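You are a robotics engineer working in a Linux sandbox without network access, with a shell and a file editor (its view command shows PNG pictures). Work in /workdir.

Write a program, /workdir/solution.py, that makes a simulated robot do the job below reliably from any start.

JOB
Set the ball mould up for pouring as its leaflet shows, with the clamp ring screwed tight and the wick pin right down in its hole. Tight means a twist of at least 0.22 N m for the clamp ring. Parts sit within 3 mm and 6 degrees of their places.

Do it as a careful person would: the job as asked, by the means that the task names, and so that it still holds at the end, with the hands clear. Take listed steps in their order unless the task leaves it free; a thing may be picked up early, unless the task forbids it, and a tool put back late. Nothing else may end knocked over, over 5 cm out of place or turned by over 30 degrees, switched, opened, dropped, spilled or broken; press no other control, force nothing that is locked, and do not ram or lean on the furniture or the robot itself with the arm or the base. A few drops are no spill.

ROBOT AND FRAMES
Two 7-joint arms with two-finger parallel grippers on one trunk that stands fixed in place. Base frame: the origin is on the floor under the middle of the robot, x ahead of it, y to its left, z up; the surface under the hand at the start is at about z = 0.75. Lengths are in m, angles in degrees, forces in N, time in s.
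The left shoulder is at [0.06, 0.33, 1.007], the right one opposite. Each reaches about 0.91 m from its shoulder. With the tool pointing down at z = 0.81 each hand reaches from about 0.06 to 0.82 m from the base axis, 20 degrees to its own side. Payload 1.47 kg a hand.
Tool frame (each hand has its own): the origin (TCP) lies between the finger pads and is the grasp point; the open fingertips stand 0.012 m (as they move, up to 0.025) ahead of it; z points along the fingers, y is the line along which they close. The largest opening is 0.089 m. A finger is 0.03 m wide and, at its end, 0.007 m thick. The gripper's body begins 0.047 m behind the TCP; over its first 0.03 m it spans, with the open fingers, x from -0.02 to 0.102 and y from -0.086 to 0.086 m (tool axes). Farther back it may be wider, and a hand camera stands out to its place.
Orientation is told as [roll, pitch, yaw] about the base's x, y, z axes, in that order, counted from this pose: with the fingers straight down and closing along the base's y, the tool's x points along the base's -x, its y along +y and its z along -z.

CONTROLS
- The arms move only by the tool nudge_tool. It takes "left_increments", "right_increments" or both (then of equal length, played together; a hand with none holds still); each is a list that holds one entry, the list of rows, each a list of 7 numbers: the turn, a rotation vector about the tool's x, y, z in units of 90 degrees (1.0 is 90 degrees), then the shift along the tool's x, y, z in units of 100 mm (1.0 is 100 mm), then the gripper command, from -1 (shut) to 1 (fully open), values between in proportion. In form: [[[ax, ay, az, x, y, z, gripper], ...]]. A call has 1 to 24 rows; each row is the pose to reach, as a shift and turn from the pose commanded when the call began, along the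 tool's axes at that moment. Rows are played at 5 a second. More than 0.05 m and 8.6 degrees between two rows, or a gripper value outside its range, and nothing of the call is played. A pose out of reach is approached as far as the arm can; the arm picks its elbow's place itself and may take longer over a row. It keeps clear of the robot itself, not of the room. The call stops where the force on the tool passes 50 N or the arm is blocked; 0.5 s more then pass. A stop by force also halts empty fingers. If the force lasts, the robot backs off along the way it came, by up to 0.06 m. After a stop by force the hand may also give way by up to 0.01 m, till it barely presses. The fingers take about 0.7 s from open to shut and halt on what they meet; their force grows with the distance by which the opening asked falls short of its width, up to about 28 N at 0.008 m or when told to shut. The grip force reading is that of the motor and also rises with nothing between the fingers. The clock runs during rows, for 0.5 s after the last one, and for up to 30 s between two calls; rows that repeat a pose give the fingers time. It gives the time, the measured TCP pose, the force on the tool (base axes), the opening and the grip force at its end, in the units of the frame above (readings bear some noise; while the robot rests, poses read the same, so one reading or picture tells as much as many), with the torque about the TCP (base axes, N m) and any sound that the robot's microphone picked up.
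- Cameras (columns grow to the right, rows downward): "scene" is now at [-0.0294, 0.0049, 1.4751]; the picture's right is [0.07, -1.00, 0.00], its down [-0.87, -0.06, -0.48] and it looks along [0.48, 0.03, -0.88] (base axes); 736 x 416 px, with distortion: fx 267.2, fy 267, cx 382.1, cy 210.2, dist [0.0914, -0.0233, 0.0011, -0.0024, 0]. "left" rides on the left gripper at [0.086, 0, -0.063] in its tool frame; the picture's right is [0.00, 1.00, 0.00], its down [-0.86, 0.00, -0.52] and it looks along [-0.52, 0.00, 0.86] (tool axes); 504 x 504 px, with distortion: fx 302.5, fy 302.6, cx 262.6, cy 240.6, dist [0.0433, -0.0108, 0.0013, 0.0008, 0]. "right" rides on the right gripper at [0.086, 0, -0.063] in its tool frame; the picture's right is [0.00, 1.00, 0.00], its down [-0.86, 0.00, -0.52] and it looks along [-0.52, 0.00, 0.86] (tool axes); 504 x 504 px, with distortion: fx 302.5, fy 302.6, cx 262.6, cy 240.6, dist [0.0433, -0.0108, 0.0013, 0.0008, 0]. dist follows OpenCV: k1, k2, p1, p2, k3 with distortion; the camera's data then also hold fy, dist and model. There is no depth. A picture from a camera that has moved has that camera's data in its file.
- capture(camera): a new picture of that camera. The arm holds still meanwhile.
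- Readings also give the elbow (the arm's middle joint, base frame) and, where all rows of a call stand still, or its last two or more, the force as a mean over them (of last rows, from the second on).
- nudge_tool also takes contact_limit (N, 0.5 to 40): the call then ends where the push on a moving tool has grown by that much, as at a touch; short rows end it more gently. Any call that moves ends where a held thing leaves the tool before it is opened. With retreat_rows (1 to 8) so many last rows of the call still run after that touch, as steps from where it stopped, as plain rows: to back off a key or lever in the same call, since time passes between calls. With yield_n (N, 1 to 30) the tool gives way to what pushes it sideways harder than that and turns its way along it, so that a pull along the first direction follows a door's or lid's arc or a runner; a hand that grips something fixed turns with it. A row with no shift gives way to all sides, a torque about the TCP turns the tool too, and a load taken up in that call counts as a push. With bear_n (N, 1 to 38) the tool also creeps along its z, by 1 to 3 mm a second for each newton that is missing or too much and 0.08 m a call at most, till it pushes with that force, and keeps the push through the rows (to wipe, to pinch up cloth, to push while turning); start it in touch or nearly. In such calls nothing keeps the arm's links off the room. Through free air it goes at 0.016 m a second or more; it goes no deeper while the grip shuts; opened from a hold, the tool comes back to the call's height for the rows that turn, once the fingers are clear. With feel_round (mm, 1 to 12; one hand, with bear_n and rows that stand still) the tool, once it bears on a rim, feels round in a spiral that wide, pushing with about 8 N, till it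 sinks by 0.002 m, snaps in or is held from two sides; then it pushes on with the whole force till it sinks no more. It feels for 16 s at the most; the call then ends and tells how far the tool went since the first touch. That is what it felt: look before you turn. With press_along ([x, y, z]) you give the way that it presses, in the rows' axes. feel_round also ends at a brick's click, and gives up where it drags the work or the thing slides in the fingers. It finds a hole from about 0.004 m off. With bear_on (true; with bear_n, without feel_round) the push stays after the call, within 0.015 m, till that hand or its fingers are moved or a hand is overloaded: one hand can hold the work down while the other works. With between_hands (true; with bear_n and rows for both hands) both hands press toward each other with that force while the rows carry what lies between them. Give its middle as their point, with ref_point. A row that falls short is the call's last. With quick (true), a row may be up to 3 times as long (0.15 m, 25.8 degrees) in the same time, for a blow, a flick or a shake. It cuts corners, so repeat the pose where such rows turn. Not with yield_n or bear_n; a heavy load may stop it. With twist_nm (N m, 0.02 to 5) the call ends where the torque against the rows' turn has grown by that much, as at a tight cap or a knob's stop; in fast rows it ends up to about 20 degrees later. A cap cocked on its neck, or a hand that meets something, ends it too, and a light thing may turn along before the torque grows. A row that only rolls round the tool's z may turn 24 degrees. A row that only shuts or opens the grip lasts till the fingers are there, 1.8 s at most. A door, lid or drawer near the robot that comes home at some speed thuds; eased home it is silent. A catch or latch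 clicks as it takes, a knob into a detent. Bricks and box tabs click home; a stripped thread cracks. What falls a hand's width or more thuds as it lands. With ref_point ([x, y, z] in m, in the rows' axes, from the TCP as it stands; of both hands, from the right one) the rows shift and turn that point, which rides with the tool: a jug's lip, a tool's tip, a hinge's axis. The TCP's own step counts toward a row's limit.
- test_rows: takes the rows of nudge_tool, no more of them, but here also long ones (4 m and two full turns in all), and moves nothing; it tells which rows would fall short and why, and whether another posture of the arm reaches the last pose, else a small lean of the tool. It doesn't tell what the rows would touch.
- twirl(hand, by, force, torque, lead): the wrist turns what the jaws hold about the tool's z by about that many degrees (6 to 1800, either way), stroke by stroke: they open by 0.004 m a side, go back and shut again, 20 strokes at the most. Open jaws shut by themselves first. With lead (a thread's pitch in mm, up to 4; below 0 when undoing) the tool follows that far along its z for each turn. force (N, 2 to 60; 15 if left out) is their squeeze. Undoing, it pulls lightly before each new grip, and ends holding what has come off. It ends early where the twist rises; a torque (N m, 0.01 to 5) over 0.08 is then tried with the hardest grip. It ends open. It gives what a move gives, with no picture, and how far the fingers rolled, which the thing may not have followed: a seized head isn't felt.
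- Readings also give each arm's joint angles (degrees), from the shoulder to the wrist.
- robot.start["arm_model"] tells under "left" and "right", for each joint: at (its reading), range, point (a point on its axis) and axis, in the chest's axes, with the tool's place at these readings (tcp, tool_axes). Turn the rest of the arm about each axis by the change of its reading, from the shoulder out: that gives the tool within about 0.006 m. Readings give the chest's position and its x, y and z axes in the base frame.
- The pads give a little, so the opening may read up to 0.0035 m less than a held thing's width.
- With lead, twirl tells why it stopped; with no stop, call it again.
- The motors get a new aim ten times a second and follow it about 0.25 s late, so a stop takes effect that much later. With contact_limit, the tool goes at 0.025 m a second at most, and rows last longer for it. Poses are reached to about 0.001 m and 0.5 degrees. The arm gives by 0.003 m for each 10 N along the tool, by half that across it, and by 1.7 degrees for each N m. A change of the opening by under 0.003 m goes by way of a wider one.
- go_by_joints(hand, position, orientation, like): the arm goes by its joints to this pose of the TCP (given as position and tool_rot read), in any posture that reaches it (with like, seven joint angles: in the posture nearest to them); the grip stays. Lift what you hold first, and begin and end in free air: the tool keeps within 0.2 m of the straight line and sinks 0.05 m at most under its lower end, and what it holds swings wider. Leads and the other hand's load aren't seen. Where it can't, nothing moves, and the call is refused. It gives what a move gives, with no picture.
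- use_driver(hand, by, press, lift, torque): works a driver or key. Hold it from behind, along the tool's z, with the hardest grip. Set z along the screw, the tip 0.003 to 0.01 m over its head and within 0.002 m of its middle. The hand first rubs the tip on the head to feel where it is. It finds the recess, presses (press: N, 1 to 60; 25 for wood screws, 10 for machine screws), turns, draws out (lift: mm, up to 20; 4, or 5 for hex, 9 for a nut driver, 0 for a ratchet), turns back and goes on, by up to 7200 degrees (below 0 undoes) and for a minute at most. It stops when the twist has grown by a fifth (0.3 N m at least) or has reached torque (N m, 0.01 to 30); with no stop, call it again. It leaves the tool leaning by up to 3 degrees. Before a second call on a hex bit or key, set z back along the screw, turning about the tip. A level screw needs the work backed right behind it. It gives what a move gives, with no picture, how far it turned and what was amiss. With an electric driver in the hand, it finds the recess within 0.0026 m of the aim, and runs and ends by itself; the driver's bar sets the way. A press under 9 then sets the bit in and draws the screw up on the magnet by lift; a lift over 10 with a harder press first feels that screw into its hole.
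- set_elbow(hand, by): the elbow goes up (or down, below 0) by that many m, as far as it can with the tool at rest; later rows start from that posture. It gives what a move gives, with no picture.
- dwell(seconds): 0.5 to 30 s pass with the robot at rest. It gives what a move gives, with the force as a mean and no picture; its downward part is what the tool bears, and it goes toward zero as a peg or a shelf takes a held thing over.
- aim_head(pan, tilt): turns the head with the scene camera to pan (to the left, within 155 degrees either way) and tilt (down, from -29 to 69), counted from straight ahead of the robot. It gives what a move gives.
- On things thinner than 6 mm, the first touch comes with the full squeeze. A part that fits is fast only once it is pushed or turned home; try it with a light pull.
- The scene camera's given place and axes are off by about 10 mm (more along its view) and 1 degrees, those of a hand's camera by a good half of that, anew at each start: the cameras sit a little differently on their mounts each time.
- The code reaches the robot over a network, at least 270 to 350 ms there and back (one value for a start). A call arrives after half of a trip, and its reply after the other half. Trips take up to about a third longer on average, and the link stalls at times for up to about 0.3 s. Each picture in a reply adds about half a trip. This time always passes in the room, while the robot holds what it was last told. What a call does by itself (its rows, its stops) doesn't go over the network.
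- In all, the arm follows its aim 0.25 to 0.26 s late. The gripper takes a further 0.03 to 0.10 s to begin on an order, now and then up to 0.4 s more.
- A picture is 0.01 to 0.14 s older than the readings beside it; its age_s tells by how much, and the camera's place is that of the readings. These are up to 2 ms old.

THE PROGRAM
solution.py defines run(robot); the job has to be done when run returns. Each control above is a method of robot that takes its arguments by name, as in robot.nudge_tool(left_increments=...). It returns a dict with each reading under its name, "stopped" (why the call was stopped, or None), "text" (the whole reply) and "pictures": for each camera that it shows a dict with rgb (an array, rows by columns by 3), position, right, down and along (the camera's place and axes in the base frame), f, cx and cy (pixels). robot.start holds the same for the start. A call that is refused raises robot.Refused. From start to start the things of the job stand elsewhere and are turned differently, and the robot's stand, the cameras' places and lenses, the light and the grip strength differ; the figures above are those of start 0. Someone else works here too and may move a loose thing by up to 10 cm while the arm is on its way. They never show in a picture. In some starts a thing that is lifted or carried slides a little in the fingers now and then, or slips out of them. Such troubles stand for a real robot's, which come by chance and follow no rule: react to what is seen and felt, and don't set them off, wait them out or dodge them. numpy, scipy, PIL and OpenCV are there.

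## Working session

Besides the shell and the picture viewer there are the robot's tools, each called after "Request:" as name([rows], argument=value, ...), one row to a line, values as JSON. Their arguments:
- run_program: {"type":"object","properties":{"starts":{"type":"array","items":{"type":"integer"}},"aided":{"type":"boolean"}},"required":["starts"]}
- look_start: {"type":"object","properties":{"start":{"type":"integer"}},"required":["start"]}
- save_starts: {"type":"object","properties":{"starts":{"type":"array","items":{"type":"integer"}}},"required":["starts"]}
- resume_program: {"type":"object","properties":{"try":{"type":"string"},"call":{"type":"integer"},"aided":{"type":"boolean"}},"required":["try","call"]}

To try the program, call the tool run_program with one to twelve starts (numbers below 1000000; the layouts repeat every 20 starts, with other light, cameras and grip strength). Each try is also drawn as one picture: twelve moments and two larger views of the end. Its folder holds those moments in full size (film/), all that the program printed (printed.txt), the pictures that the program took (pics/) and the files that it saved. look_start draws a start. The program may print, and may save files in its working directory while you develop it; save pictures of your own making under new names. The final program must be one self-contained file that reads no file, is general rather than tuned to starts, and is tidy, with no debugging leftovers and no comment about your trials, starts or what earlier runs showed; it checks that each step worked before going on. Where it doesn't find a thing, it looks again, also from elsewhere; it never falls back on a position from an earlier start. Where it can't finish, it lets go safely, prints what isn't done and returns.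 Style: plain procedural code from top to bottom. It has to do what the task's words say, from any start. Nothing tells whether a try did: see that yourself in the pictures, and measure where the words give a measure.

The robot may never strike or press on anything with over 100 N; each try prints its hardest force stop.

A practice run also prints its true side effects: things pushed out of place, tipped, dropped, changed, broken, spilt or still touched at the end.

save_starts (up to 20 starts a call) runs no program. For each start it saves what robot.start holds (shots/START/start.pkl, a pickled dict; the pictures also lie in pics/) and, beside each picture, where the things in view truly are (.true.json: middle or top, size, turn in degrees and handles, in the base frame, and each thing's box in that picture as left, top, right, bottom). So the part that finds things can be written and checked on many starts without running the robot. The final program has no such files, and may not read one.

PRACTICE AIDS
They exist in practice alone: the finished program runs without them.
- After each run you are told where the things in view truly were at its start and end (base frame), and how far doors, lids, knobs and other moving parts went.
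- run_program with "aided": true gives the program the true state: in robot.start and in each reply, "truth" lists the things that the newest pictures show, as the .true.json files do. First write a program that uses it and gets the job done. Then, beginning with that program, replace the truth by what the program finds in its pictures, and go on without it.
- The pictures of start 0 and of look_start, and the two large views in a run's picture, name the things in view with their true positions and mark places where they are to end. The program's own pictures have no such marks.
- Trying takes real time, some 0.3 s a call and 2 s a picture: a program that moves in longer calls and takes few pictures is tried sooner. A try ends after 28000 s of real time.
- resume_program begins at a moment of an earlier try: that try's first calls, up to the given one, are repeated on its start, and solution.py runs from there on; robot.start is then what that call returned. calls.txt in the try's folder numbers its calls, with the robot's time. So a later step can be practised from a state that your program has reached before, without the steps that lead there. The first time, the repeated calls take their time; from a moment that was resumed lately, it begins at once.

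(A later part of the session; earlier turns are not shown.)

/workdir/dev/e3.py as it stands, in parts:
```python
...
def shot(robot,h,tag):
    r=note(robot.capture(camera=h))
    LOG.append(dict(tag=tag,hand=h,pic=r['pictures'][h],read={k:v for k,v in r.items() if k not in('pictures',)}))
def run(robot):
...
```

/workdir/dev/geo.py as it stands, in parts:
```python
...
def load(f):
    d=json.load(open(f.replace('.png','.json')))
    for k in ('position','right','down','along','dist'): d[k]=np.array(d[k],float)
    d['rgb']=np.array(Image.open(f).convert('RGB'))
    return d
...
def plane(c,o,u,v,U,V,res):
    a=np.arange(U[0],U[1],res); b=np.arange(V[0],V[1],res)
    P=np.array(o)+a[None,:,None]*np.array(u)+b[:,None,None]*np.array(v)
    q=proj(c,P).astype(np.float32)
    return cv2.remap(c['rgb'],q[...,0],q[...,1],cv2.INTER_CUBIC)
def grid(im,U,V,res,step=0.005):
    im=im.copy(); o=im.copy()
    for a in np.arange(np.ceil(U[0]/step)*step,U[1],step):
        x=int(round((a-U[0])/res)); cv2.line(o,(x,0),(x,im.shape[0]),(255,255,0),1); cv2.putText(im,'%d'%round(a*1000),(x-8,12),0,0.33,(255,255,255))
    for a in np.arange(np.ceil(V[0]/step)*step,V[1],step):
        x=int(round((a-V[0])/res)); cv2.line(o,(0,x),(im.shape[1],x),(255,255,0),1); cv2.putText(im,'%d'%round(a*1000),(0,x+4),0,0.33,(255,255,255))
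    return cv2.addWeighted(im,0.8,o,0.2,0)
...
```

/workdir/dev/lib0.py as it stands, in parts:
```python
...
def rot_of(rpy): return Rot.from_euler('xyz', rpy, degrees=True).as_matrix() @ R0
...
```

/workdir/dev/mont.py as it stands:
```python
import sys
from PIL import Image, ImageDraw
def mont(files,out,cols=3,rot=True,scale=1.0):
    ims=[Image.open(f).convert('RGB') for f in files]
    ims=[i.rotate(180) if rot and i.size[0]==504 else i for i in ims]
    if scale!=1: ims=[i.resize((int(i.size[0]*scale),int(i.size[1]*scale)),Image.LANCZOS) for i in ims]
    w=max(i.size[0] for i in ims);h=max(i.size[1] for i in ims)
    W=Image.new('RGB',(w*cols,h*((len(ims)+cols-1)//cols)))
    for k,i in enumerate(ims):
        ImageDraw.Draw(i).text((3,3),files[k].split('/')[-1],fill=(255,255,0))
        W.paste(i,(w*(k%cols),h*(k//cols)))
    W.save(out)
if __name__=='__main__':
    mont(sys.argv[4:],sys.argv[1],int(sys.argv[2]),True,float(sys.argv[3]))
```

```bash
cd /workdir; sed -i 's/r=note(robot.capture(camera=h))/r=robot.capture(camera=h)/; s/read={k:v for k,v in r.items()/truth=r.get("truth"),read={k:v for k,v in S["last"].items()/' dev/e3.py; cat dev/lib0.py dev/e3.py > solution.py; rm -rf runs/004*; python3 -c "
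import pickle,numpy as np,sys
sys.path.insert(0,'dev')
from lib0 import *
for i in range(0,20,3):
    d=pickle.load(open(f'shots/{i}/start.pkl','rb'))
    for h in ('left','right'):
        c=d['pictures'][h]; R=rot_of(d[h+'_tool_rot'])
        print(i,h,np.round(R.T@(c['position']-d[h+'_position']),4),np.round(R.T@c['along'],3),np.round(R.T@c['right'],3),c['f'],c['cx'],c['cy'],c['dist'],c['rgb'].shape)
"
```

```text
0 left [ 0.0872 -0.0005 -0.0626] [-0.518 -0.     0.855] [0. 1. 0.] 302.5 262.6 240.6 [ 0.0433 -0.0108  0.0013  0.0008  0.    ] (504, 504, 3)
0 right [ 0.0855 -0.0002 -0.0629] [-0.518 -0.     0.855] [0. 1. 0.] 302.5 262.6 240.6 [ 0.0433 -0.0108  0.0013  0.0008  0.    ] (504, 504, 3)
3 left [ 0.0868 -0.0004 -0.0628] [-0.519 -0.     0.855] [0.001 1.    0.   ] 302.5 262.6 240.6 [ 0.0433 -0.0108  0.0013  0.0008  0.    ] (504, 504, 3)
3 right [ 0.0855  0.0003 -0.063 ] [-0.518  0.001  0.855] [0.002 1.    0.   ] 302.5 262.6 240.6 [ 0.0433 -0.0108  0.0013  0.0008  0.    ] (504, 504, 3)
6 left [ 0.086   0.0006 -0.0628] [-0.517 -0.001  0.856] [-0.002  1.    -0.   ] 302.5 262.6 240.6 [ 0.0433 -0.0108  0.0013  0.0008  0.    ] (504, 504, 3)
6 right [ 0.0869 -0.0002 -0.0633] [-0.517 -0.001  0.856] [-0.001  1.     0.   ] 302.5 262.6 240.6 [ 0.0433 -0.0108  0.0013  0.0008  0.    ] (504, 504, 3)
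9 left [ 0.0856 -0.0003 -0.063 ] [-0.518 -0.     0.855] [0.001 1.    0.001] 302.5 262.6 240.6 [ 0.0433 -0.0108  0.0013  0.0008  0.    ] (504, 504, 3)
9 right [ 0.0868  0.0004 -0.063 ] [-0.519 -0.001  0.855] [0.001 1.    0.001] 302.5 262.6 240.6 [ 0.0433 -0.0108  0.0013  0.0008  0.    ] (504, 504, 3)
12 left [ 0.0864  0.0004 -0.0628] [-0.519  0.001  0.855] [ 0.001  1.    -0.   ] 302.5 262.6 240.6 [ 0.0433 -0.0108  0.0013  0.0008  0.    ] (504, 504, 3)
12 right [ 0.0863 -0.0004 -0.0629] [-0.519  0.     0.855] [ 0.  1. -0.] 302.5 262.6 240.6 [ 0.0433 -0.0108  0.0013  0.0008  0.    ] (504, 504, 3)
15 left [ 0.0859  0.0007 -0.0628] [-0.515 -0.     0.857] [0.001 1.    0.001] 302.5 262.6 240.6 [ 0.0433 -0.0108  0.0013  0.0008  0.    ] (504, 504, 3)
15 right [ 0.0867 -0.0005 -0.0631] [-0.516  0.     0.857] [0.002 1.    0.001] 302.5 262.6 240.6 [ 0.0433 -0.0108  0.0013  0.0008  0.    ] (504, 504, 3)
18 left [ 0.086  -0.0008 -0.0631] [-0.517 -0.001  0.856] [-0.     1.     0.001] 302.5 262.6 240.6 [ 0.0433 -0.0108  0.0013  0.0008  0.    ] (504, 504, 3)
18 right [ 0.0862  0.0004 -0.0632] [-0.517 -0.     0.856] [0.001 1.    0.001] 302.5 262.6 240.6 [ 0.0433 -0.0108  0.0013  0.0008  0.    ] (504, 504, 3)
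```

Request:
run_program(starts=[0,1,6,9], aided=true)

```text
start 0: the program ran to its end; ended at 100 s after 64 calls; force stops 0; side effects: none; picture: runs/005_start0/film.png
truly, at the start (base frame, m): lower mould half middle [0.351, 0.107, 0.77], turned 159.0 degrees; upper mould half middle [0.269, -0.016, 0.774], turned -138.0 degrees; mould seal middle [0.456, 0.119, 0.77], turned 80.0 degrees; wick pin middle [0.377, -0.073, 0.807], turned 112.0 degrees; clamp ring middle [0.359, -0.183, 0.767], turned -33.0 degrees; seal rest middle [0.456, 0.119, 0.761], turned 80.0 degrees; ball mould leaflet middle [0.655, 0.098, 0.883], turned -84.0 degrees; advent candle middle [0.44, 0.355, 0.808], turned 90.0 degrees; wooden star middle [0.36, 0.355, 0.808], turned -90.0 degrees; star block middle [0.4, 0.355, 0.765], turned -90.0 degrees; pin block middle [0.378, -0.074, 0.767], turned -68.0 degrees; candle cup middle [0.31, 0.492, 0.778], turned 90.0 degrees
truly, at the end (base frame, m): lower mould half middle [0.351, 0.107, 0.77], turned 159.0 degrees; upper mould half middle [0.269, -0.016, 0.774], turned -138.0 degrees; mould seal middle [0.456, 0.119, 0.77], turned 80.0 degrees; wick pin middle [0.377, -0.073, 0.807], turned 112.0 degrees; clamp ring middle [0.359, -0.183, 0.767], turned -33.0 degrees; wooden star middle [0.36, 0.355, 0.808], turned -90.0 degrees; candle cup middle [0.31, 0.492, 0.778], turned 90.0 degrees; advent candle middle [0.44, 0.355, 0.808], turned 90.0 degrees; candle cup middle [0.31, 0.544, 0.778], turned 90.0 degrees; star block middle [0.4, 0.355, 0.765], turned -90.0 degrees; candle cup middle [0.31, 0.596, 0.778], turned 90.0 degrees; cup block middle [0.31, 0.57, 0.761], turned -90.0 degrees; stepped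 holder middle [0.47, 0.57, 0.786], turned -90.0 degrees; candle cup middle [0.31, 0.648, 0.778], turned 90.0 degrees
stand [0.46520022 0.01876258 0.77      ]
left 0 [ 1.6  1.  -2.2] [ 1.6  1.  -2.3] [ 1.6  1.  -2.3] [0.0, 0.0, 0.1] [0.0, 0.0, 0.1] [0.0, 0.0, 0.1] [0.  0.2 0. ]
left -50 [-1.  -0.7  0.3] [-1.  -0.8  0.3] [-1.  -0.8  0.3] [0.0, 0.4, -50.2] [0.0, 0.5, -50.1] [0.0, 0.5, -50.1] [  0.    0.2 -50. ]
left 0 [-1.3  0.7  1.2] [-1.2  0.7  1.4] [-1.2  0.7  1.4] [-0.3, -19.0, 0.0] [-0.4, -18.9, -0.1] [-0.4, -18.9, -0.1] [  0.  -18.8   0. ]
left 55 [ 1.1 -2.1 -0.7] [ 1.  -2.1 -0.6] [ 1.  -2.1 -0.6] [0.1, 0.4, 55.1] [0.1, 0.4, 55.1] [0.1, 0.4, 55.1] [ 0.   0.2 55. ]
left 100 [0.  2.  0.2] [0.  2.2 0.1] [0.  2.2 0.1] [-0.2, -0.1, 100.0] [-0.1, -0.1, 100.0] [-0.1, -0.1, 100.0] [  0.    0.2 100. ]
right 0 [ 5.1  0.8 -1.5] [ 5.1  0.7 -1.7] [ 5.1  0.7 -1.7] [0.0, 0.0, 0.1] [0.0, 0.0, 0.0] [0.0, 0.0, 0.0] [0.  0.2 0. ]
right 50 [-3.9  0.   0.8] [-3.9 -0.1  0.1] [-3.9 -0.1  0.1] [0.3, 0.2, 50.1] [0.4, 0.3, 50.0] [0.4, 0.3, 50.0] [-0.   0.2 50. ]
right 0 [ 0.7  0.7 -0.3] [ 0.7  0.8 -0.3] [ 0.7  0.8 -0.3] [0.1, -19.0, 0.1] [0.1, -19.0, 0.1] [0.1, -19.0, 0.1] [  0.  -18.8   0. ]
right -55 [-0.4 -0.6  0.5] [-0.5 -0.7  0.5] [-0.5 -0.7  0.5] [-0.3, 0.0, -55.3] [-0.3, -0.1, -55.2] [-0.3, -0.1, -55.2] [ -0.    0.2 -55. ]
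right -100 [0.5 0.4 0.1] [0.4 0.3 0.1] [0.4 0.3 0.1] [-0.2, 0.2, -100.0] [-0.1, 0.2, -100.0] [-0.1, 0.2, -100.0] [   0.     0.2 -100. ]

start 1: the program ran to its end; ended at 102 s after 64 calls; force stops 0; side effects: none; picture: runs/005_start1/film.png
truly, at the start (base frame, m): lower mould half middle [0.352, 0.097, 0.77], turned 75.0 degrees; upper mould half middle [0.443, -0.013, 0.774], turned -118.0 degrees; mould seal middle [0.587, 0.074, 0.77], turned 117.0 degrees; wick pin middle [0.6, -0.192, 0.807], turned 77.0 degrees; clamp ring middle [0.415, -0.143, 0.767], turned 167.0 degrees; pin block middle [0.601, -0.193, 0.767], turned -103.0 degrees; wooden star middle [0.46, 0.305, 0.808], turned -90.0 degrees; advent candle middle [0.54, 0.305, 0.808], turned 90.0 degrees; seal rest middle [0.587, 0.074, 0.761], turned 117.0 degrees; star block middle [0.5, 0.305, 0.765], turned -90.0 degrees; dish ring middle [0.71, -0.57, 0.768], turned -70.0 degrees; ring rest middle [0.71, -0.57, 0.757], turned -90.0 degrees; candle cup middle [0.41, 0.442, 0.778], turned 90.0 degrees
truly, at the end (base frame, m): lower mould half middle [0.352, 0.097, 0.77], turned 75.0 degrees; upper mould half middle [0.443, -0.013, 0.774], turned -118.0 degrees; mould seal middle [0.587, 0.074, 0.77], turned 117.0 degrees; wick pin middle [0.6, -0.192, 0.807], turned 77.0 degrees; clamp ring middle [0.415, -0.143, 0.767], turned 167.0 degrees; candle cup middle [0.41, 0.442, 0.778], turned 90.0 degrees; candle cup middle [0.41, 0.494, 0.778], turned 90.0 degrees; wooden star middle [0.46, 0.305, 0.808], turned -90.0 degrees; candle cup middle [0.41, 0.546, 0.778], turned 90.0 degrees; cup block middle [0.41, 0.52, 0.761], turned -90.0 degrees; candle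 cup middle [0.41, 0.598, 0.778], turned 90.0 degrees; advent candle middle [0.54, 0.305, 0.808], turned 90.0 degrees; star block middle [0.5, 0.305, 0.765], turned -90.0 degrees; stepped holder middle [0.57, 0.52, 0.786], turned -90.0 degrees
stand [ 0.55808834 -0.02847565  0.77      ]
left 0 [-0.7  2.2 -2.4] [-0.6  2.1 -2.4] [-0.6  2.1 -2.4] [0.0, 0.0, 0.1] [0.0, 0.0, 0.0] [0.0, 0.0, 0.0] [0.  0.2 0. ]
left -50 [ 1.5 -1.4  1.4] [ 1.5 -1.4  1.1] [ 1.5 -1.4  1.1] [-0.2, 0.2, -50.0] [-0.2, 0.3, -50.0] [-0.2, 0.3, -50.0] [  0.    0.2 -50. ]
left 0 [-0.6  1.5  0.9] [-0.5  1.3  0.9] [-0.5  1.3  0.9] [0.1, -19.0, -0.1] [0.1, -19.0, -0.2] [0.1, -19.0, -0.2] [  0.  -18.8   0. ]
left 55 [ 0.3  0.8 -0.7] [ 0.2  1.  -0.5] [ 0.2  1.  -0.5] [0.4, 0.4, 55.1] [0.4, 0.4, 55.0] [0.4, 0.4, 55.0] [ 0.   0.2 55. ]
left 100 [ 0.  -0.5 -1. ] [-0.1 -0.5 -1. ] [-0.1 -0.5 -1. ] [-0.3, 0.3, 100.1] [-0.3, 0.3, 100.1] [-0.3, 0.3, 100.1] [  0.    0.2 100. ]
right 0 [-1.1 -1.4  1. ] [-1.  -1.6  1.2] [-1.  -1.6  1.2] [0.0, 0.2, 0.0] [0.1, 0.2, 0.0] [0.1, 0.2, 0.0] [0.  0.2 0. ]
right 50 [ 0.1  0.7 -0.5] [ 0.3  0.7 -0.7] [ 0.3  0.7 -0.7] [-0.1, 0.1, 49.8] [0.0, 0.1, 49.7] [0.0, 0.1, 49.7] [-0.   0.2 50. ]
right 0 [-0.3 -0.7  0.1] [-0.1 -0.7  0.1] [-0.1 -0.7  0.1] [-0.1, -18.8, 0.2] [-0.1, -18.8, 0.3] [-0.1, -18.8, 0.3] [  0.  -18.8   0. ]
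right -55 [ 0.2  0.8 -1.5] [ 0.1  0.8 -1.4] [ 0.1  0.8 -1.4] [-0.1, 0.3, -54.9] [-0.1, 0.2, -54.8] [-0.1, 0.2, -54.8] [ -0.    0.2 -55. ]
right -100 [-0.1 -0.4  1.2] [-0.2 -0.4  1.3] [-0.2 -0.4  1.3] [0.0, 0.2, -100.1] [0.0, 0.2, -100.0] [0.0, 0.2, -100.0] [   0.     0.2 -100. ]

start 6: the program ran to its end; ended at 102 s after 64 calls; force stops 0; side effects: none; picture: runs/005_start6/film.png
truly, at the start (base frame, m): lower mould half middle [0.513, -0.04, 0.77], turned 50.0 degrees; upper mould half middle [0.501, 0.063, 0.774], turned -129.0 degrees; mould seal middle [0.636, 0.126, 0.77], turned 66.0 degrees; wick pin middle [0.582, -0.111, 0.807], turned 25.0 degrees; clamp ring middle [0.461, -0.145, 0.767], turned -104.0 degrees; pin block middle [0.581, -0.112, 0.767], turned -155.0 degrees; seal rest middle [0.636, 0.126, 0.761], turned 66.0 degrees; dish ring middle [0.382, -0.481, 0.768], turned -115.0 degrees; ring rest middle [0.382, -0.481, 0.757], turned -135.0 degrees; warmer leg middle [0.509, -0.538, 0.81], turned 45.0 degrees
truly, at the end (base frame, m): lower mould half middle [0.513, -0.04, 0.77], turned 50.0 degrees; upper mould half middle [0.501, 0.063, 0.774], turned -129.0 degrees; mould seal middle [0.636, 0.126, 0.77], turned 66.0 degrees; wick pin middle [0.582, -0.111, 0.807], turned 25.0 degrees; clamp ring middle [0.461, -0.145, 0.767], turned -104.0 degrees; dish ring middle [0.382, -0.481, 0.768], turned -115.0 degrees; ring rest middle [0.382, -0.481, 0.757], turned -135.0 degrees; warmer leg middle [0.474, -0.573, 0.81], turned 45.0 degrees; warmer leg middle [0.509, -0.538, 0.81], turned 45.0 degrees; leg block middle [0.474, -0.573, 0.761], turned -135.0 degrees
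stand [ 0.65734705 -0.00687987  0.77      ]
left 0 [-14.5  14.4   6.1] [-14.5  14.4   6.5] [-14.5  14.4   6.5] [-0.1, 0.2, 0.0] [-0.1, 0.2, 0.0] [-0.1, 0.2, 0.0] [0.  0.2 0. ]
left -50 [-0.7  1.   0.2] [-0.9  0.6  0.1] [-0.9  0.6  0.1] [0.0, 0.1, -49.9] [0.0, 0.2, -49.9] [0.0, 0.2, -49.9] [  0.    0.2 -50. ]
left 0 [ 0.7 -0.6 -0.4] [ 0.7 -0.6 -0.5] [ 0.7 -0.6 -0.5] [0.0, -18.8, 0.0] [0.0, -18.7, -0.1] [0.0, -18.7, -0.1] [  0.  -18.8   0. ]
left 55 [-0.7  0.7  0.3] [-0.9  0.6 -0.2] [-0.9  0.6 -0.2] [-0.2, 0.0, 55.1] [-0.2, 0.0, 55.0] [-0.2, 0.0, 55.0] [ 0.   0.2 55. ]
left 100 [0.3 0.3 0.6] [0.2 0.2 0.6] [0.2 0.2 0.6] [0.1, 0.3, 100.0] [0.1, 0.3, 99.9] [0.1, 0.3, 99.9] [  0.    0.2 100. ]
right 0 [-9.9 -7.7  4.5] [-9.9 -7.6  4.5] [-9.9 -7.6  4.5] [0.0, 0.1, 0.1] [0.0, 0.1, 0.1] [0.0, 0.1, 0.1] [0.  0.2 0. ]
right 50 [ 0.2 -1.2 -1.2] [ 0.1 -1.4 -1.7] [ 0.1 -1.4 -1.7] [0.1, 0.2, 49.6] [0.1, 0.2, 49.6] [0.1, 0.2, 49.6] [-0.   0.2 50. ]
right 0 [0.3 0.8 0.3] [0.3 0.9 0.2] [0.3 0.9 0.2] [0.2, -18.8, 0.3] [0.2, -18.8, 0.3] [0.2, -18.8, 0.3] [  0.  -18.8   0. ]
right -55 [-0.2 -1.2  0.7] [-0.4 -1.1  0.7] [-0.4 -1.1  0.7] [0.0, 0.1, -55.0] [0.0, 0.0, -54.9] [0.0, 0.0, -54.9] [ -0.    0.2 -55. ]
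right -100 [ 0.8  0.8 -0.5] [ 0.7  1.1 -0.5] [ 0.7  1.1 -0.5] [0.0, 0.2, -100.4] [0.0, 0.2, -100.4] [0.0, 0.2, -100.4] [   0.     0.2 -100. ]

start 9: the program ran to its end; ended at 99 s after 64 calls; force stops 0; side effects: none; picture: runs/005_start9/film.png
truly, at the start (base frame, m): lower mould half middle [0.351, -0.023, 0.77], turned 32.0 degrees; upper mould half middle [0.576, -0.166, 0.774], turned 137.0 degrees; mould seal middle [0.341, 0.094, 0.77], turned 101.0 degrees; wick pin middle [0.482, -0.116, 0.807], turned 126.0 degrees; clamp ring middle [0.304, -0.171, 0.767], turned 57.0 degrees; pin block middle [0.483, -0.116, 0.767], turned -54.0 degrees; seal rest middle [0.341, 0.094, 0.761], turned 101.0 degrees; wooden star middle [0.36, 0.355, 0.808], turned -90.0 degrees; advent candle middle [0.44, 0.355, 0.808], turned 90.0 degrees; ball mould leaflet middle [0.653, 0.106, 0.883], turned -94.0 degrees; star block middle [0.4, 0.355, 0.765], turned -90.0 degrees
truly, at the end (base frame, m): lower mould half middle [0.351, -0.023, 0.77], turned 32.0 degrees; upper mould half middle [0.576, -0.166, 0.774], turned 137.0 degrees; mould seal middle [0.341, 0.094, 0.77], turned 101.0 degrees; wick pin middle [0.482, -0.116, 0.807], turned 126.0 degrees; clamp ring middle [0.304, -0.171, 0.767], turned 57.0 degrees; wooden star middle [0.36, 0.355, 0.808], turned -90.0 degrees; candle cup middle [0.31, 0.492, 0.778], turned 90.0 degrees; advent candle middle [0.44, 0.355, 0.808], turned 90.0 degrees; candle cup middle [0.31, 0.544, 0.778], turned 90.0 degrees; star block middle [0.4, 0.355, 0.765], turned -90.0 degrees; candle cup middle [0.31, 0.596, 0.778], turned 90.0 degrees; cup block middle [0.31, 0.57, 0.761], turned -90.0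 degrees; stepped holder middle [0.47, 0.57, 0.786], turned -90.0 degrees; candle cup middle [0.31, 0.648, 0.778], turned 90.0 degrees
stand [0.45775874 0.02282867 0.77      ]
left 0 [-0.7  4.  -1.7] [-0.8  3.9 -1.7] [-0.8  3.9 -1.7] [0.0, 0.0, 0.0] [0.0, 0.0, 0.0] [0.0, 0.0, 0.0] [0.  0.2 0. ]
left -50 [-1.6 -2.4  2.8] [-1.7 -2.4  2.6] [-1.7 -2.4  2.6] [-0.1, 0.4, -50.0] [-0.1, 0.4, -50.0] [-0.1, 0.4, -50.0] [  0.    0.2 -50. ]
left 0 [ 0.9  0.4 -0.5] [ 0.9  0.3 -0.4] [ 0.9  0.3 -0.4] [-0.1, -19.1, 0.1] [-0.1, -19.0, 0.1] [-0.1, -19.0, 0.1] [  0.  -18.8   0. ]
left 55 [ 0.4  0.4 -0.5] [ 0.6  0.4 -0.4] [ 0.6  0.4 -0.4] [0.1, 0.4, 54.9] [0.1, 0.4, 54.9] [0.1, 0.4, 54.9] [ 0.   0.2 55. ]
left 100 [0.1 0.7 0.2] [0.2 0.9 0.1] [0.2 0.9 0.1] [0.1, 0.2, 99.9] [0.1, 0.2, 99.9] [0.1, 0.2, 99.9] [  0.    0.2 100. ]
right 0 [-1.2 -0.9  0.1] [-0.2 -0.9  1.1] [-0.2 -0.9  1.1] [-0.1, 0.0, 0.0] [0.0, 0.0, 0.0] [0.0, 0.0, 0.0] [0.  0.2 0. ]
right 50 [ 1.1 -0.8 -0.2] [ 1.1 -0.7 -0.3] [ 1.1 -0.7 -0.3] [0.1, 0.2, 50.2] [0.3, 0.2, 50.1] [0.3, 0.2, 50.1] [-0.   0.2 50. ]
right 0 [0.3 0.5 0.5] [0.4 0.6 0.6] [0.4 0.6 0.6] [0.0, -18.9, 0.1] [0.0, -18.9, 0.2] [0.0, -18.9, 0.2] [  0.  -18.8   0. ]
right -55 [-0.7 -0.2 -0.4] [-0.8 -0.3 -0.4] [-0.8 -0.3 -0.4] [-0.3, 0.0, -55.5] [-0.3, 0.0, -55.4] [-0.3, 0.0, -55.4] [ -0.    0.2 -55. ]
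right -100 [-0.1  0.5  0.1] [-0.   0.4 -0. ] [-0.   0.4 -0. ] [-0.1, 0.2, -100.1] [-0.1, 0.2, -100.0] [-0.1, 0.2, -100.0] [   0.     0.2 -100. ]
```

```bash
cd /workdir; ls runs runs/005_start0
```

```text
runs:
002_start0
003_start0
005_start0
005_start1
005_start6
005_start9

runs/005_start0:
calls.txt
film
film.png
log.pkl
pics
printed.txt
solution.py
```

```bash
cd /workdir/dev; cat > t2.py <<'EOF'
import pickle,numpy as np
from lib0 import *
np.set_printoptions(suppress=True,linewidth=150)
d=pickle.load(open('../runs/005_start0/log.pkl','rb'))
for L in d['log'][1:]:
    h=L['hand'];c=L['pic'];r=L['read'];R=rot_of(r[h+'_tool_rot'])
    print(h,L['tag'][:6],np.round(1e3*R.T@(c['position']-r[h+'_position']),1),np.round(R.T@c['along'],4),np.round(R.T@c['right'],4),c['age_s'], c['position'])
EOF
python3 t2.py; P=../runs/005_start1/pics; F=($(ls $P/*_left.png $P/*_right.png | grep -v 000_)); python3 mont.py ../v/a.png 6 0.55 ${F[@]}
```

```text
left cal [ 86.9  -0.2 -62.9] [-0.5182 -0.0011  0.8552] [-0.0015  1.      0.0003] 0.05 [0.4199 0.0194 0.9825]
left cal [ 86.2  -0.8 -62.7] [-0.5184 -0.0007  0.8551] [-0.0013  1.     -0.    ] 0.036 [0.3844 0.1121 0.9761]
left cal [ 87.1  -0.3 -63.1] [-0.5186  0.0001  0.8551] [-0.0006  1.     -0.0004] 0.029 [0.2791 0.0198 0.9252]
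left cal [ 86.7   0.3 -62.8] [-0.5181 -0.0019  0.8554] [-0.0011  1.      0.0015] 0.036 [ 0.4227 -0.0454  0.9762]
left cal [ 86.6   1.1 -63. ] [-0.5163 -0.0025  0.8564] [-0.0016  1.      0.002 ] 0.045 [ 0.4848 -0.0968  0.9667]
left survey [ 86.9  -0.5 -62.5] [-0.5186 -0.0001  0.8549] [-0.0007  1.     -0.0004] 0.035 [0.4432 0.1484 1.1   ]
left survey [ 86.6  -0.3 -62.6] [-0.5174 -0.0009  0.8558] [-0.0001  1.      0.0009] 0.024 [0.2959 0.1494 1.1005]
left lower  [ 86.9  -0.4 -62.9] [-0.5183 -0.0007  0.8552] [-0.0007  1.      0.0004] 0.036 [0.3127 0.1076 0.9717]
left lower  [ 86.8  -0.3 -63.1] [-0.5175 -0.0014  0.8557] [-0.0009  1.      0.001 ] 0.034 [0.2656 0.1059 0.9507]
left mould  [ 87.1  -0.2 -62.9] [-0.5177 -0.0012  0.8556] [-0.0006  1.      0.0011] 0.026 [0.4161 0.1185 0.9765]
left mould  [ 86.7  -0.5 -62.7] [-0.5176 -0.      0.8556] [0.0002 1.     0.0001] 0.037 [0.3697 0.1194 0.9506]
right cal [ 85.8  -0.1 -63.3] [-0.5183 -0.0003  0.8552] [0.     1.     0.0003] 0.054 [0.4245 0.0194 0.9835]
right cal [ 85.5  -0.4 -63.1] [-0.5169 -0.0021  0.8561] [-0.0011  1.      0.0019] 0.037 [ 0.3829 -0.0761  0.976 ]
right cal [ 85.5   0.1 -63.1] [-0.518  -0.0004  0.8554] [-0.0004  1.      0.0003] 0.024 [0.2824 0.0194 0.9238]
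right cal [ 85.7   0.8 -63.1] [-0.5172  0.0005  0.8558] [-0.0014  0.9999 -0.0013] 0.027 [0.4226 0.0805 0.9768]
right cal [ 86.2   0.6 -63.1] [-0.5172  0.0004  0.8558] [-0.0004  1.0001 -0.0007] 0.03 [0.4869 0.1358 0.9673]
right survey [ 85.3   0.  -63.2] [-0.5181 -0.0012  0.8553] [-0.0013  1.      0.0006] 0.05 [ 0.4443 -0.1112  1.1   ]
right survey [ 85.5   0.2 -63.3] [-0.5173 -0.0004  0.8558] [0.     1.     0.0005] 0.025 [ 0.2979 -0.1123  1.1033]
right wick p [ 85.7  -0.1 -63.2] [-0.5184 -0.0004  0.8551] [-0.0007  1.      0.0001] 0.03 [ 0.3424 -0.0707  0.9719]
right wick p [ 85.7   0.  -62.8] [-0.5179 -0.0013  0.8554] [-0.0013  1.      0.0008] 0.029 [ 0.2876 -0.0733  0.9523]
right upper  [ 85.7   0.1 -62.6] [-0.5185 -0.0011  0.8551] [-0.0016  1.      0.0003] 0.024 [ 0.2344 -0.0175  0.97  ]
right upper  [ 85.5  -0.1 -63. ] [-0.5187 -0.0003  0.855 ] [-0.0002  1.      0.0003] 0.032 [ 0.1833 -0.0157  0.9539]
right clamp  [ 85.3   0.  -63.2] [-0.5185 -0.0013  0.855 ] [-0.0011  1.      0.0009] 0.024 [ 0.3256 -0.1825  0.9723]
right clamp  [ 85.6   0.4 -63.2] [-0.5181 -0.0011  0.8553] [-0.0014  1.      0.0005] 0.036 [ 0.2723 -0.1852  0.9547]
```

View /workdir/v/a.png

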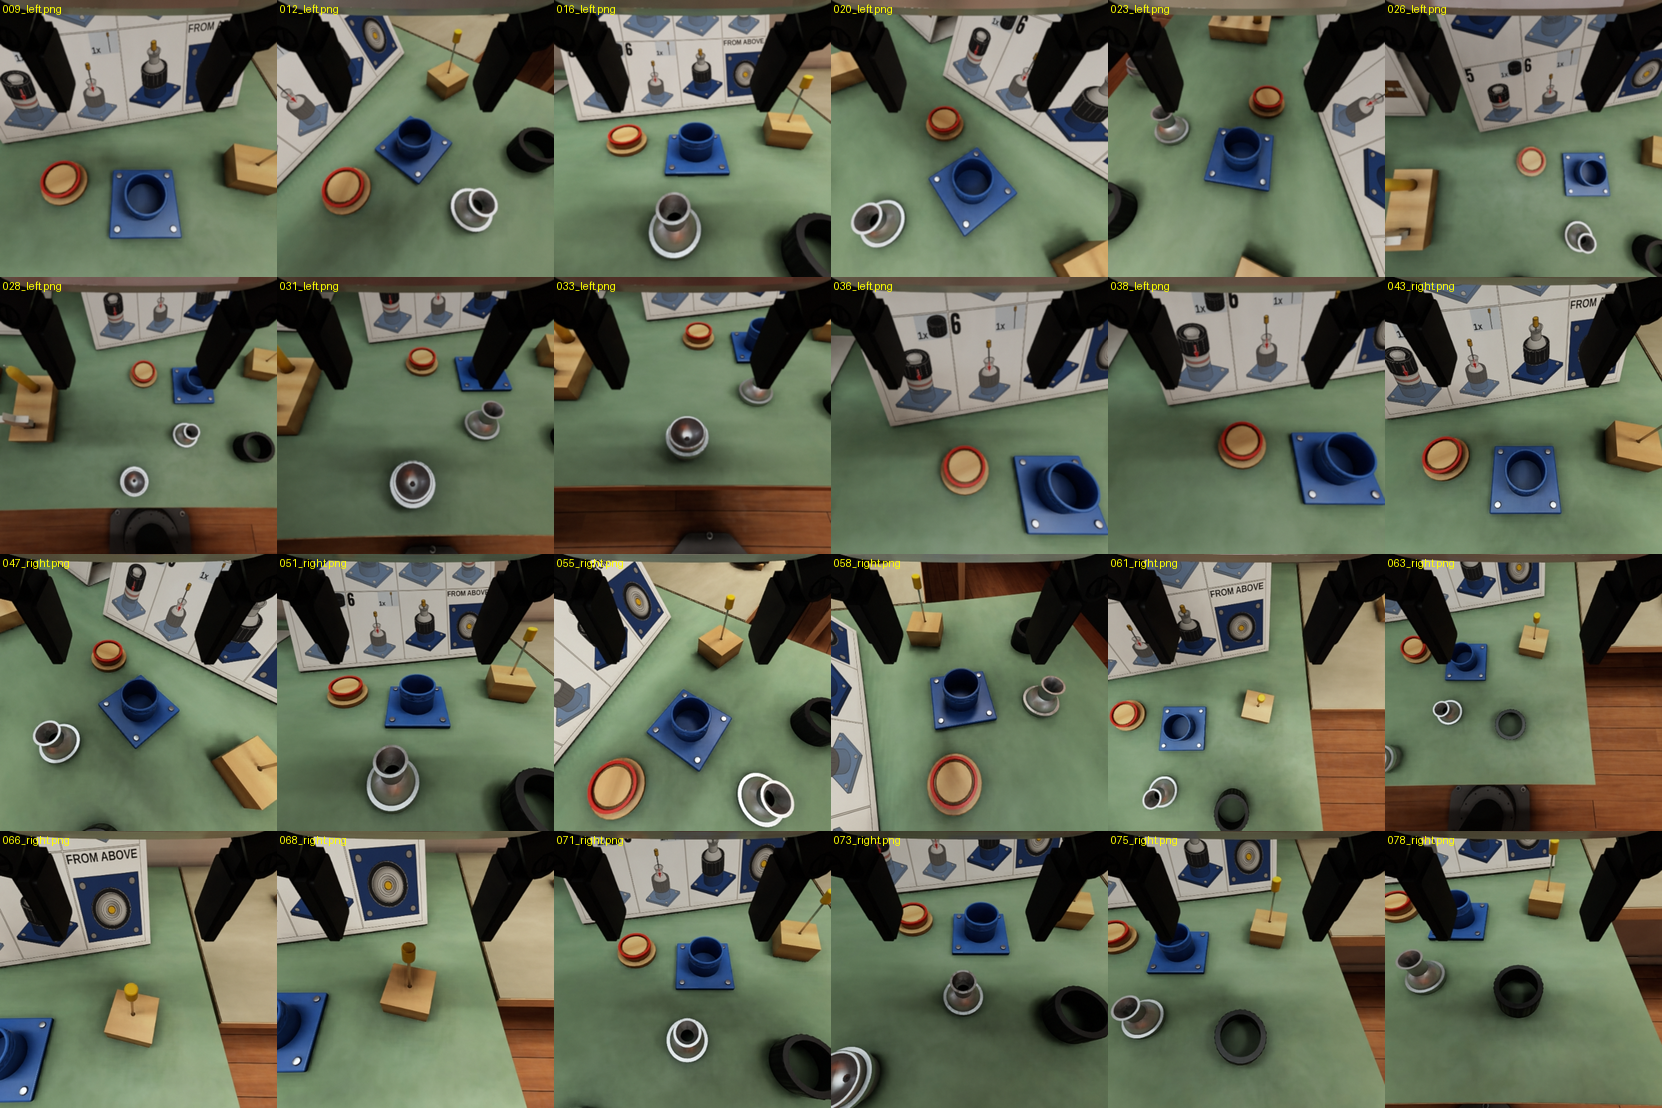

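```bash
cd /workdir/dev; cat > ba.py <<'EOF'
import pickle,numpy as np,cv2,sys,itertools
from geo import *
from scipy.spatial.transform import Rotation as Rot
from scipy.optimize import least_squares
np.set_printoptions(suppress=True,linewidth=150,precision=3)
def corr(c,x):
    A=np.stack([c['right'],c['down'],c['along']],1); u,_,vt=np.linalg.svd(A); A=u@vt
    d=dict(c); d['position']=c['position']+A@x[:3]; B=A@Rot.from_rotvec(x[3:6]).as_matrix()
    d['right'],d['down'],d['along']=B.T
    return d
def rays(c,uv):
    K=np.array([[c['f'],0,c['cx']],[0,c['fy'],c['cy']],[0,0,1]])
    n=cv2.undistortPoints(np.asarray(uv,np.float64).reshape(-1,1,2),K,np.asarray(c['dist'])).reshape(-1,2)
    return np.c_[n,np.ones(len(n))]
def sift_ba(pics,verbose=True):
    s=cv2.SIFT_create(contrastThreshold=0.02,enable_precise_upscale=True); F=[]
    for c in pics:
        k,d=s.detectAndCompute(cv2.cvtColor(c['rgb'],cv2.COLOR_RGB2GRAY),None)
        F.append((rays(c,[p.pt for p in k]),d))
    M=[]
    for i,j in itertools.combinations(range(len(pics)),2):
        if np.linalg.norm(pics[i]['position']-pics[j]['position'])<0.03: continue
        m=[a for a,b in cv2.BFMatcher().knnMatch(F[i][1],F[j][1],k=2) if a.distance<0.7*b.distance]
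        if len(m)>5: M.append((i,j,F[i][0][[a.queryIdx for a in m]],F[j][0][[a.trainIdx for a in m]]))
    def res(x):
        cs=[corr(c,x) for c in pics]; o=[]
        for i,j,a,b in M:
            A=a@np.stack([cs[i]['right'],cs[i]['down'],cs[i]['along']]);B=b@np.stack([cs[j]['right'],cs[j]['down'],cs[j]['along']])
            t=cs[i]['position']-cs[j]['position']; t/=np.linalg.norm(t)
            na=np.cross(t,A); nb=np.cross(t,B)
            o.append(300*np.sum(na*B,1)/np.sqrt((na**2).sum(1)+(nb**2).sum(1)))
        return np.concatenate(o)
    x=np.zeros(6)
    for f in (5,2,1,0.5): x=least_squares(res,x,loss='cauchy',f_scale=f,x_scale=0.01).x
    r=res(x)
    if verbose: print(len(r),'med',np.median(abs(r)),'inl',(abs(r)<1).mean(),x[:3]*1e3,np.degrees(x[3:]))
    return x
if __name__=='__main__':
    out={}
    for s in (0,1,6,9):
        d=pickle.load(open(f'../runs/005_start{s}/log.pkl','rb'))
        for h in ('left','right'):
            out[s,h]=sift_ba([L['pic'] for L in d['log'] if L['hand']==h])
    import glob
    sift_ba([load(f) for f in sorted(glob.glob('../runs/003_start0/pics/*left.png')+glob.glob('../runs/002_start0/pics/*left.png'))]+[L['pic'] for L in pickle.load(open(f'../runs/005_start0/log.pkl','rb'))['log'] if L['hand']=='left'])
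    pickle.dump(out,open('mounts.pkl','wb'))
EOF
python3 ba.py
```

```text
3160 med 1.9797484810873127 inl 0.4610759493670886 [ 7.438 -4.021 -9.502] [-0.094 -0.241 -0.057]
3334 med 5.179789204284322 inl 0.39532093581283745 [-1.909  0.551 -4.828] [-0.133 -0.004  0.125]
2622 med 1.9012071164151556 inl 0.4610983981693364 [ 2.808  0.891 -9.453] [-0.052 -0.304  0.292]
4182 med 19.236440595308927 inl 0.2850310856049737 [ 0.734  1.992 -9.513] [ 0.507 -0.111 -0.016]
1719 med 15.630270659413801 inl 0.2931937172774869 [-4.963  3.281  0.239] [ 0.365 -0.214 -0.558]
2450 med 2.9020522093904164 inl 0.4110204081632653 [-3.664 -6.055 13.898] [ 0.048 -0.235 -0.23 ]
2260 med 6.081270956989255 inl 0.4079646017699115 [-5.768  1.566  1.465] [ 0.516 -0.054 -0.557]
3738 med 9.899401679562851 inl 0.36490101658640983 [ 2.357 -0.505 10.249] [0.019 0.518 0.038]
36470 med 19.43632442408041 inl 0.372662462297779 [ 7.287 -3.643 -9.765] [-0.084 -0.225 -0.017]
```

```bash
cd /workdir/dev; cat > m1.py <<'EOF'
from ba import *
x=np.r_[np.array([7.287,-3.643,-9.765])*1e-3,np.radians([-0.084,-0.225,-0.017])]
P='../runs/003_start0/pics/'
out=[]
for f,xy,z in (('005',(0.351,0.107),0.791),('015',(0.456,0.119),0.773),('024',(0.46,0.01),0.794),('034',(0.3775,-0.0735),0.856),('044',(0.269,-0.016),0.798),('053',(0.359,-0.183),0.785)):
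    c=corr(load(P+f+'_left.png'),x)
    U=(-0.04,0.04);V=(-0.04,0.04)
    im=plane(c,(xy[0],xy[1],z),(1,0,0),(0,-1,0),U,V,0.00015)
    out.append(grid(gam(im),U,V,0.00015)[:533,:533])
Image.fromarray(np.vstack([np.hstack(out[:3]),np.hstack(out[3:])])).save('../v/b.png')
out=[]
for f,xy in (('010',(0.351,0.107)),('019',(0.456,0.119)),('029',(0.46,0.01)),('039',(0.3775,-0.0735)),('048',(0.269,-0.016)),('058',(0.359,-0.183))):
    c=corr(load(P+f+'_left.png'),x); d=np.array(xy)-c['position'][:2]; d/=np.linalg.norm(d)
    U=(-0.04,0.04);V=(-0.065,0.015)
    if f=='039': V=(-0.112,-0.032)
    im=plane(c,(xy[0],xy[1],0.75),(d[1],-d[0],0),(0,0,-1),U,V,0.00015)
    out.append(grid(gam(im),U,V,0.00015)[:533,:533])
Image.fromarray(np.vstack([np.hstack(out[:3]),np.hstack(out[3:])])).save('../v/a.png')
EOF
python3 m1.py
```

```text
(no output)
```

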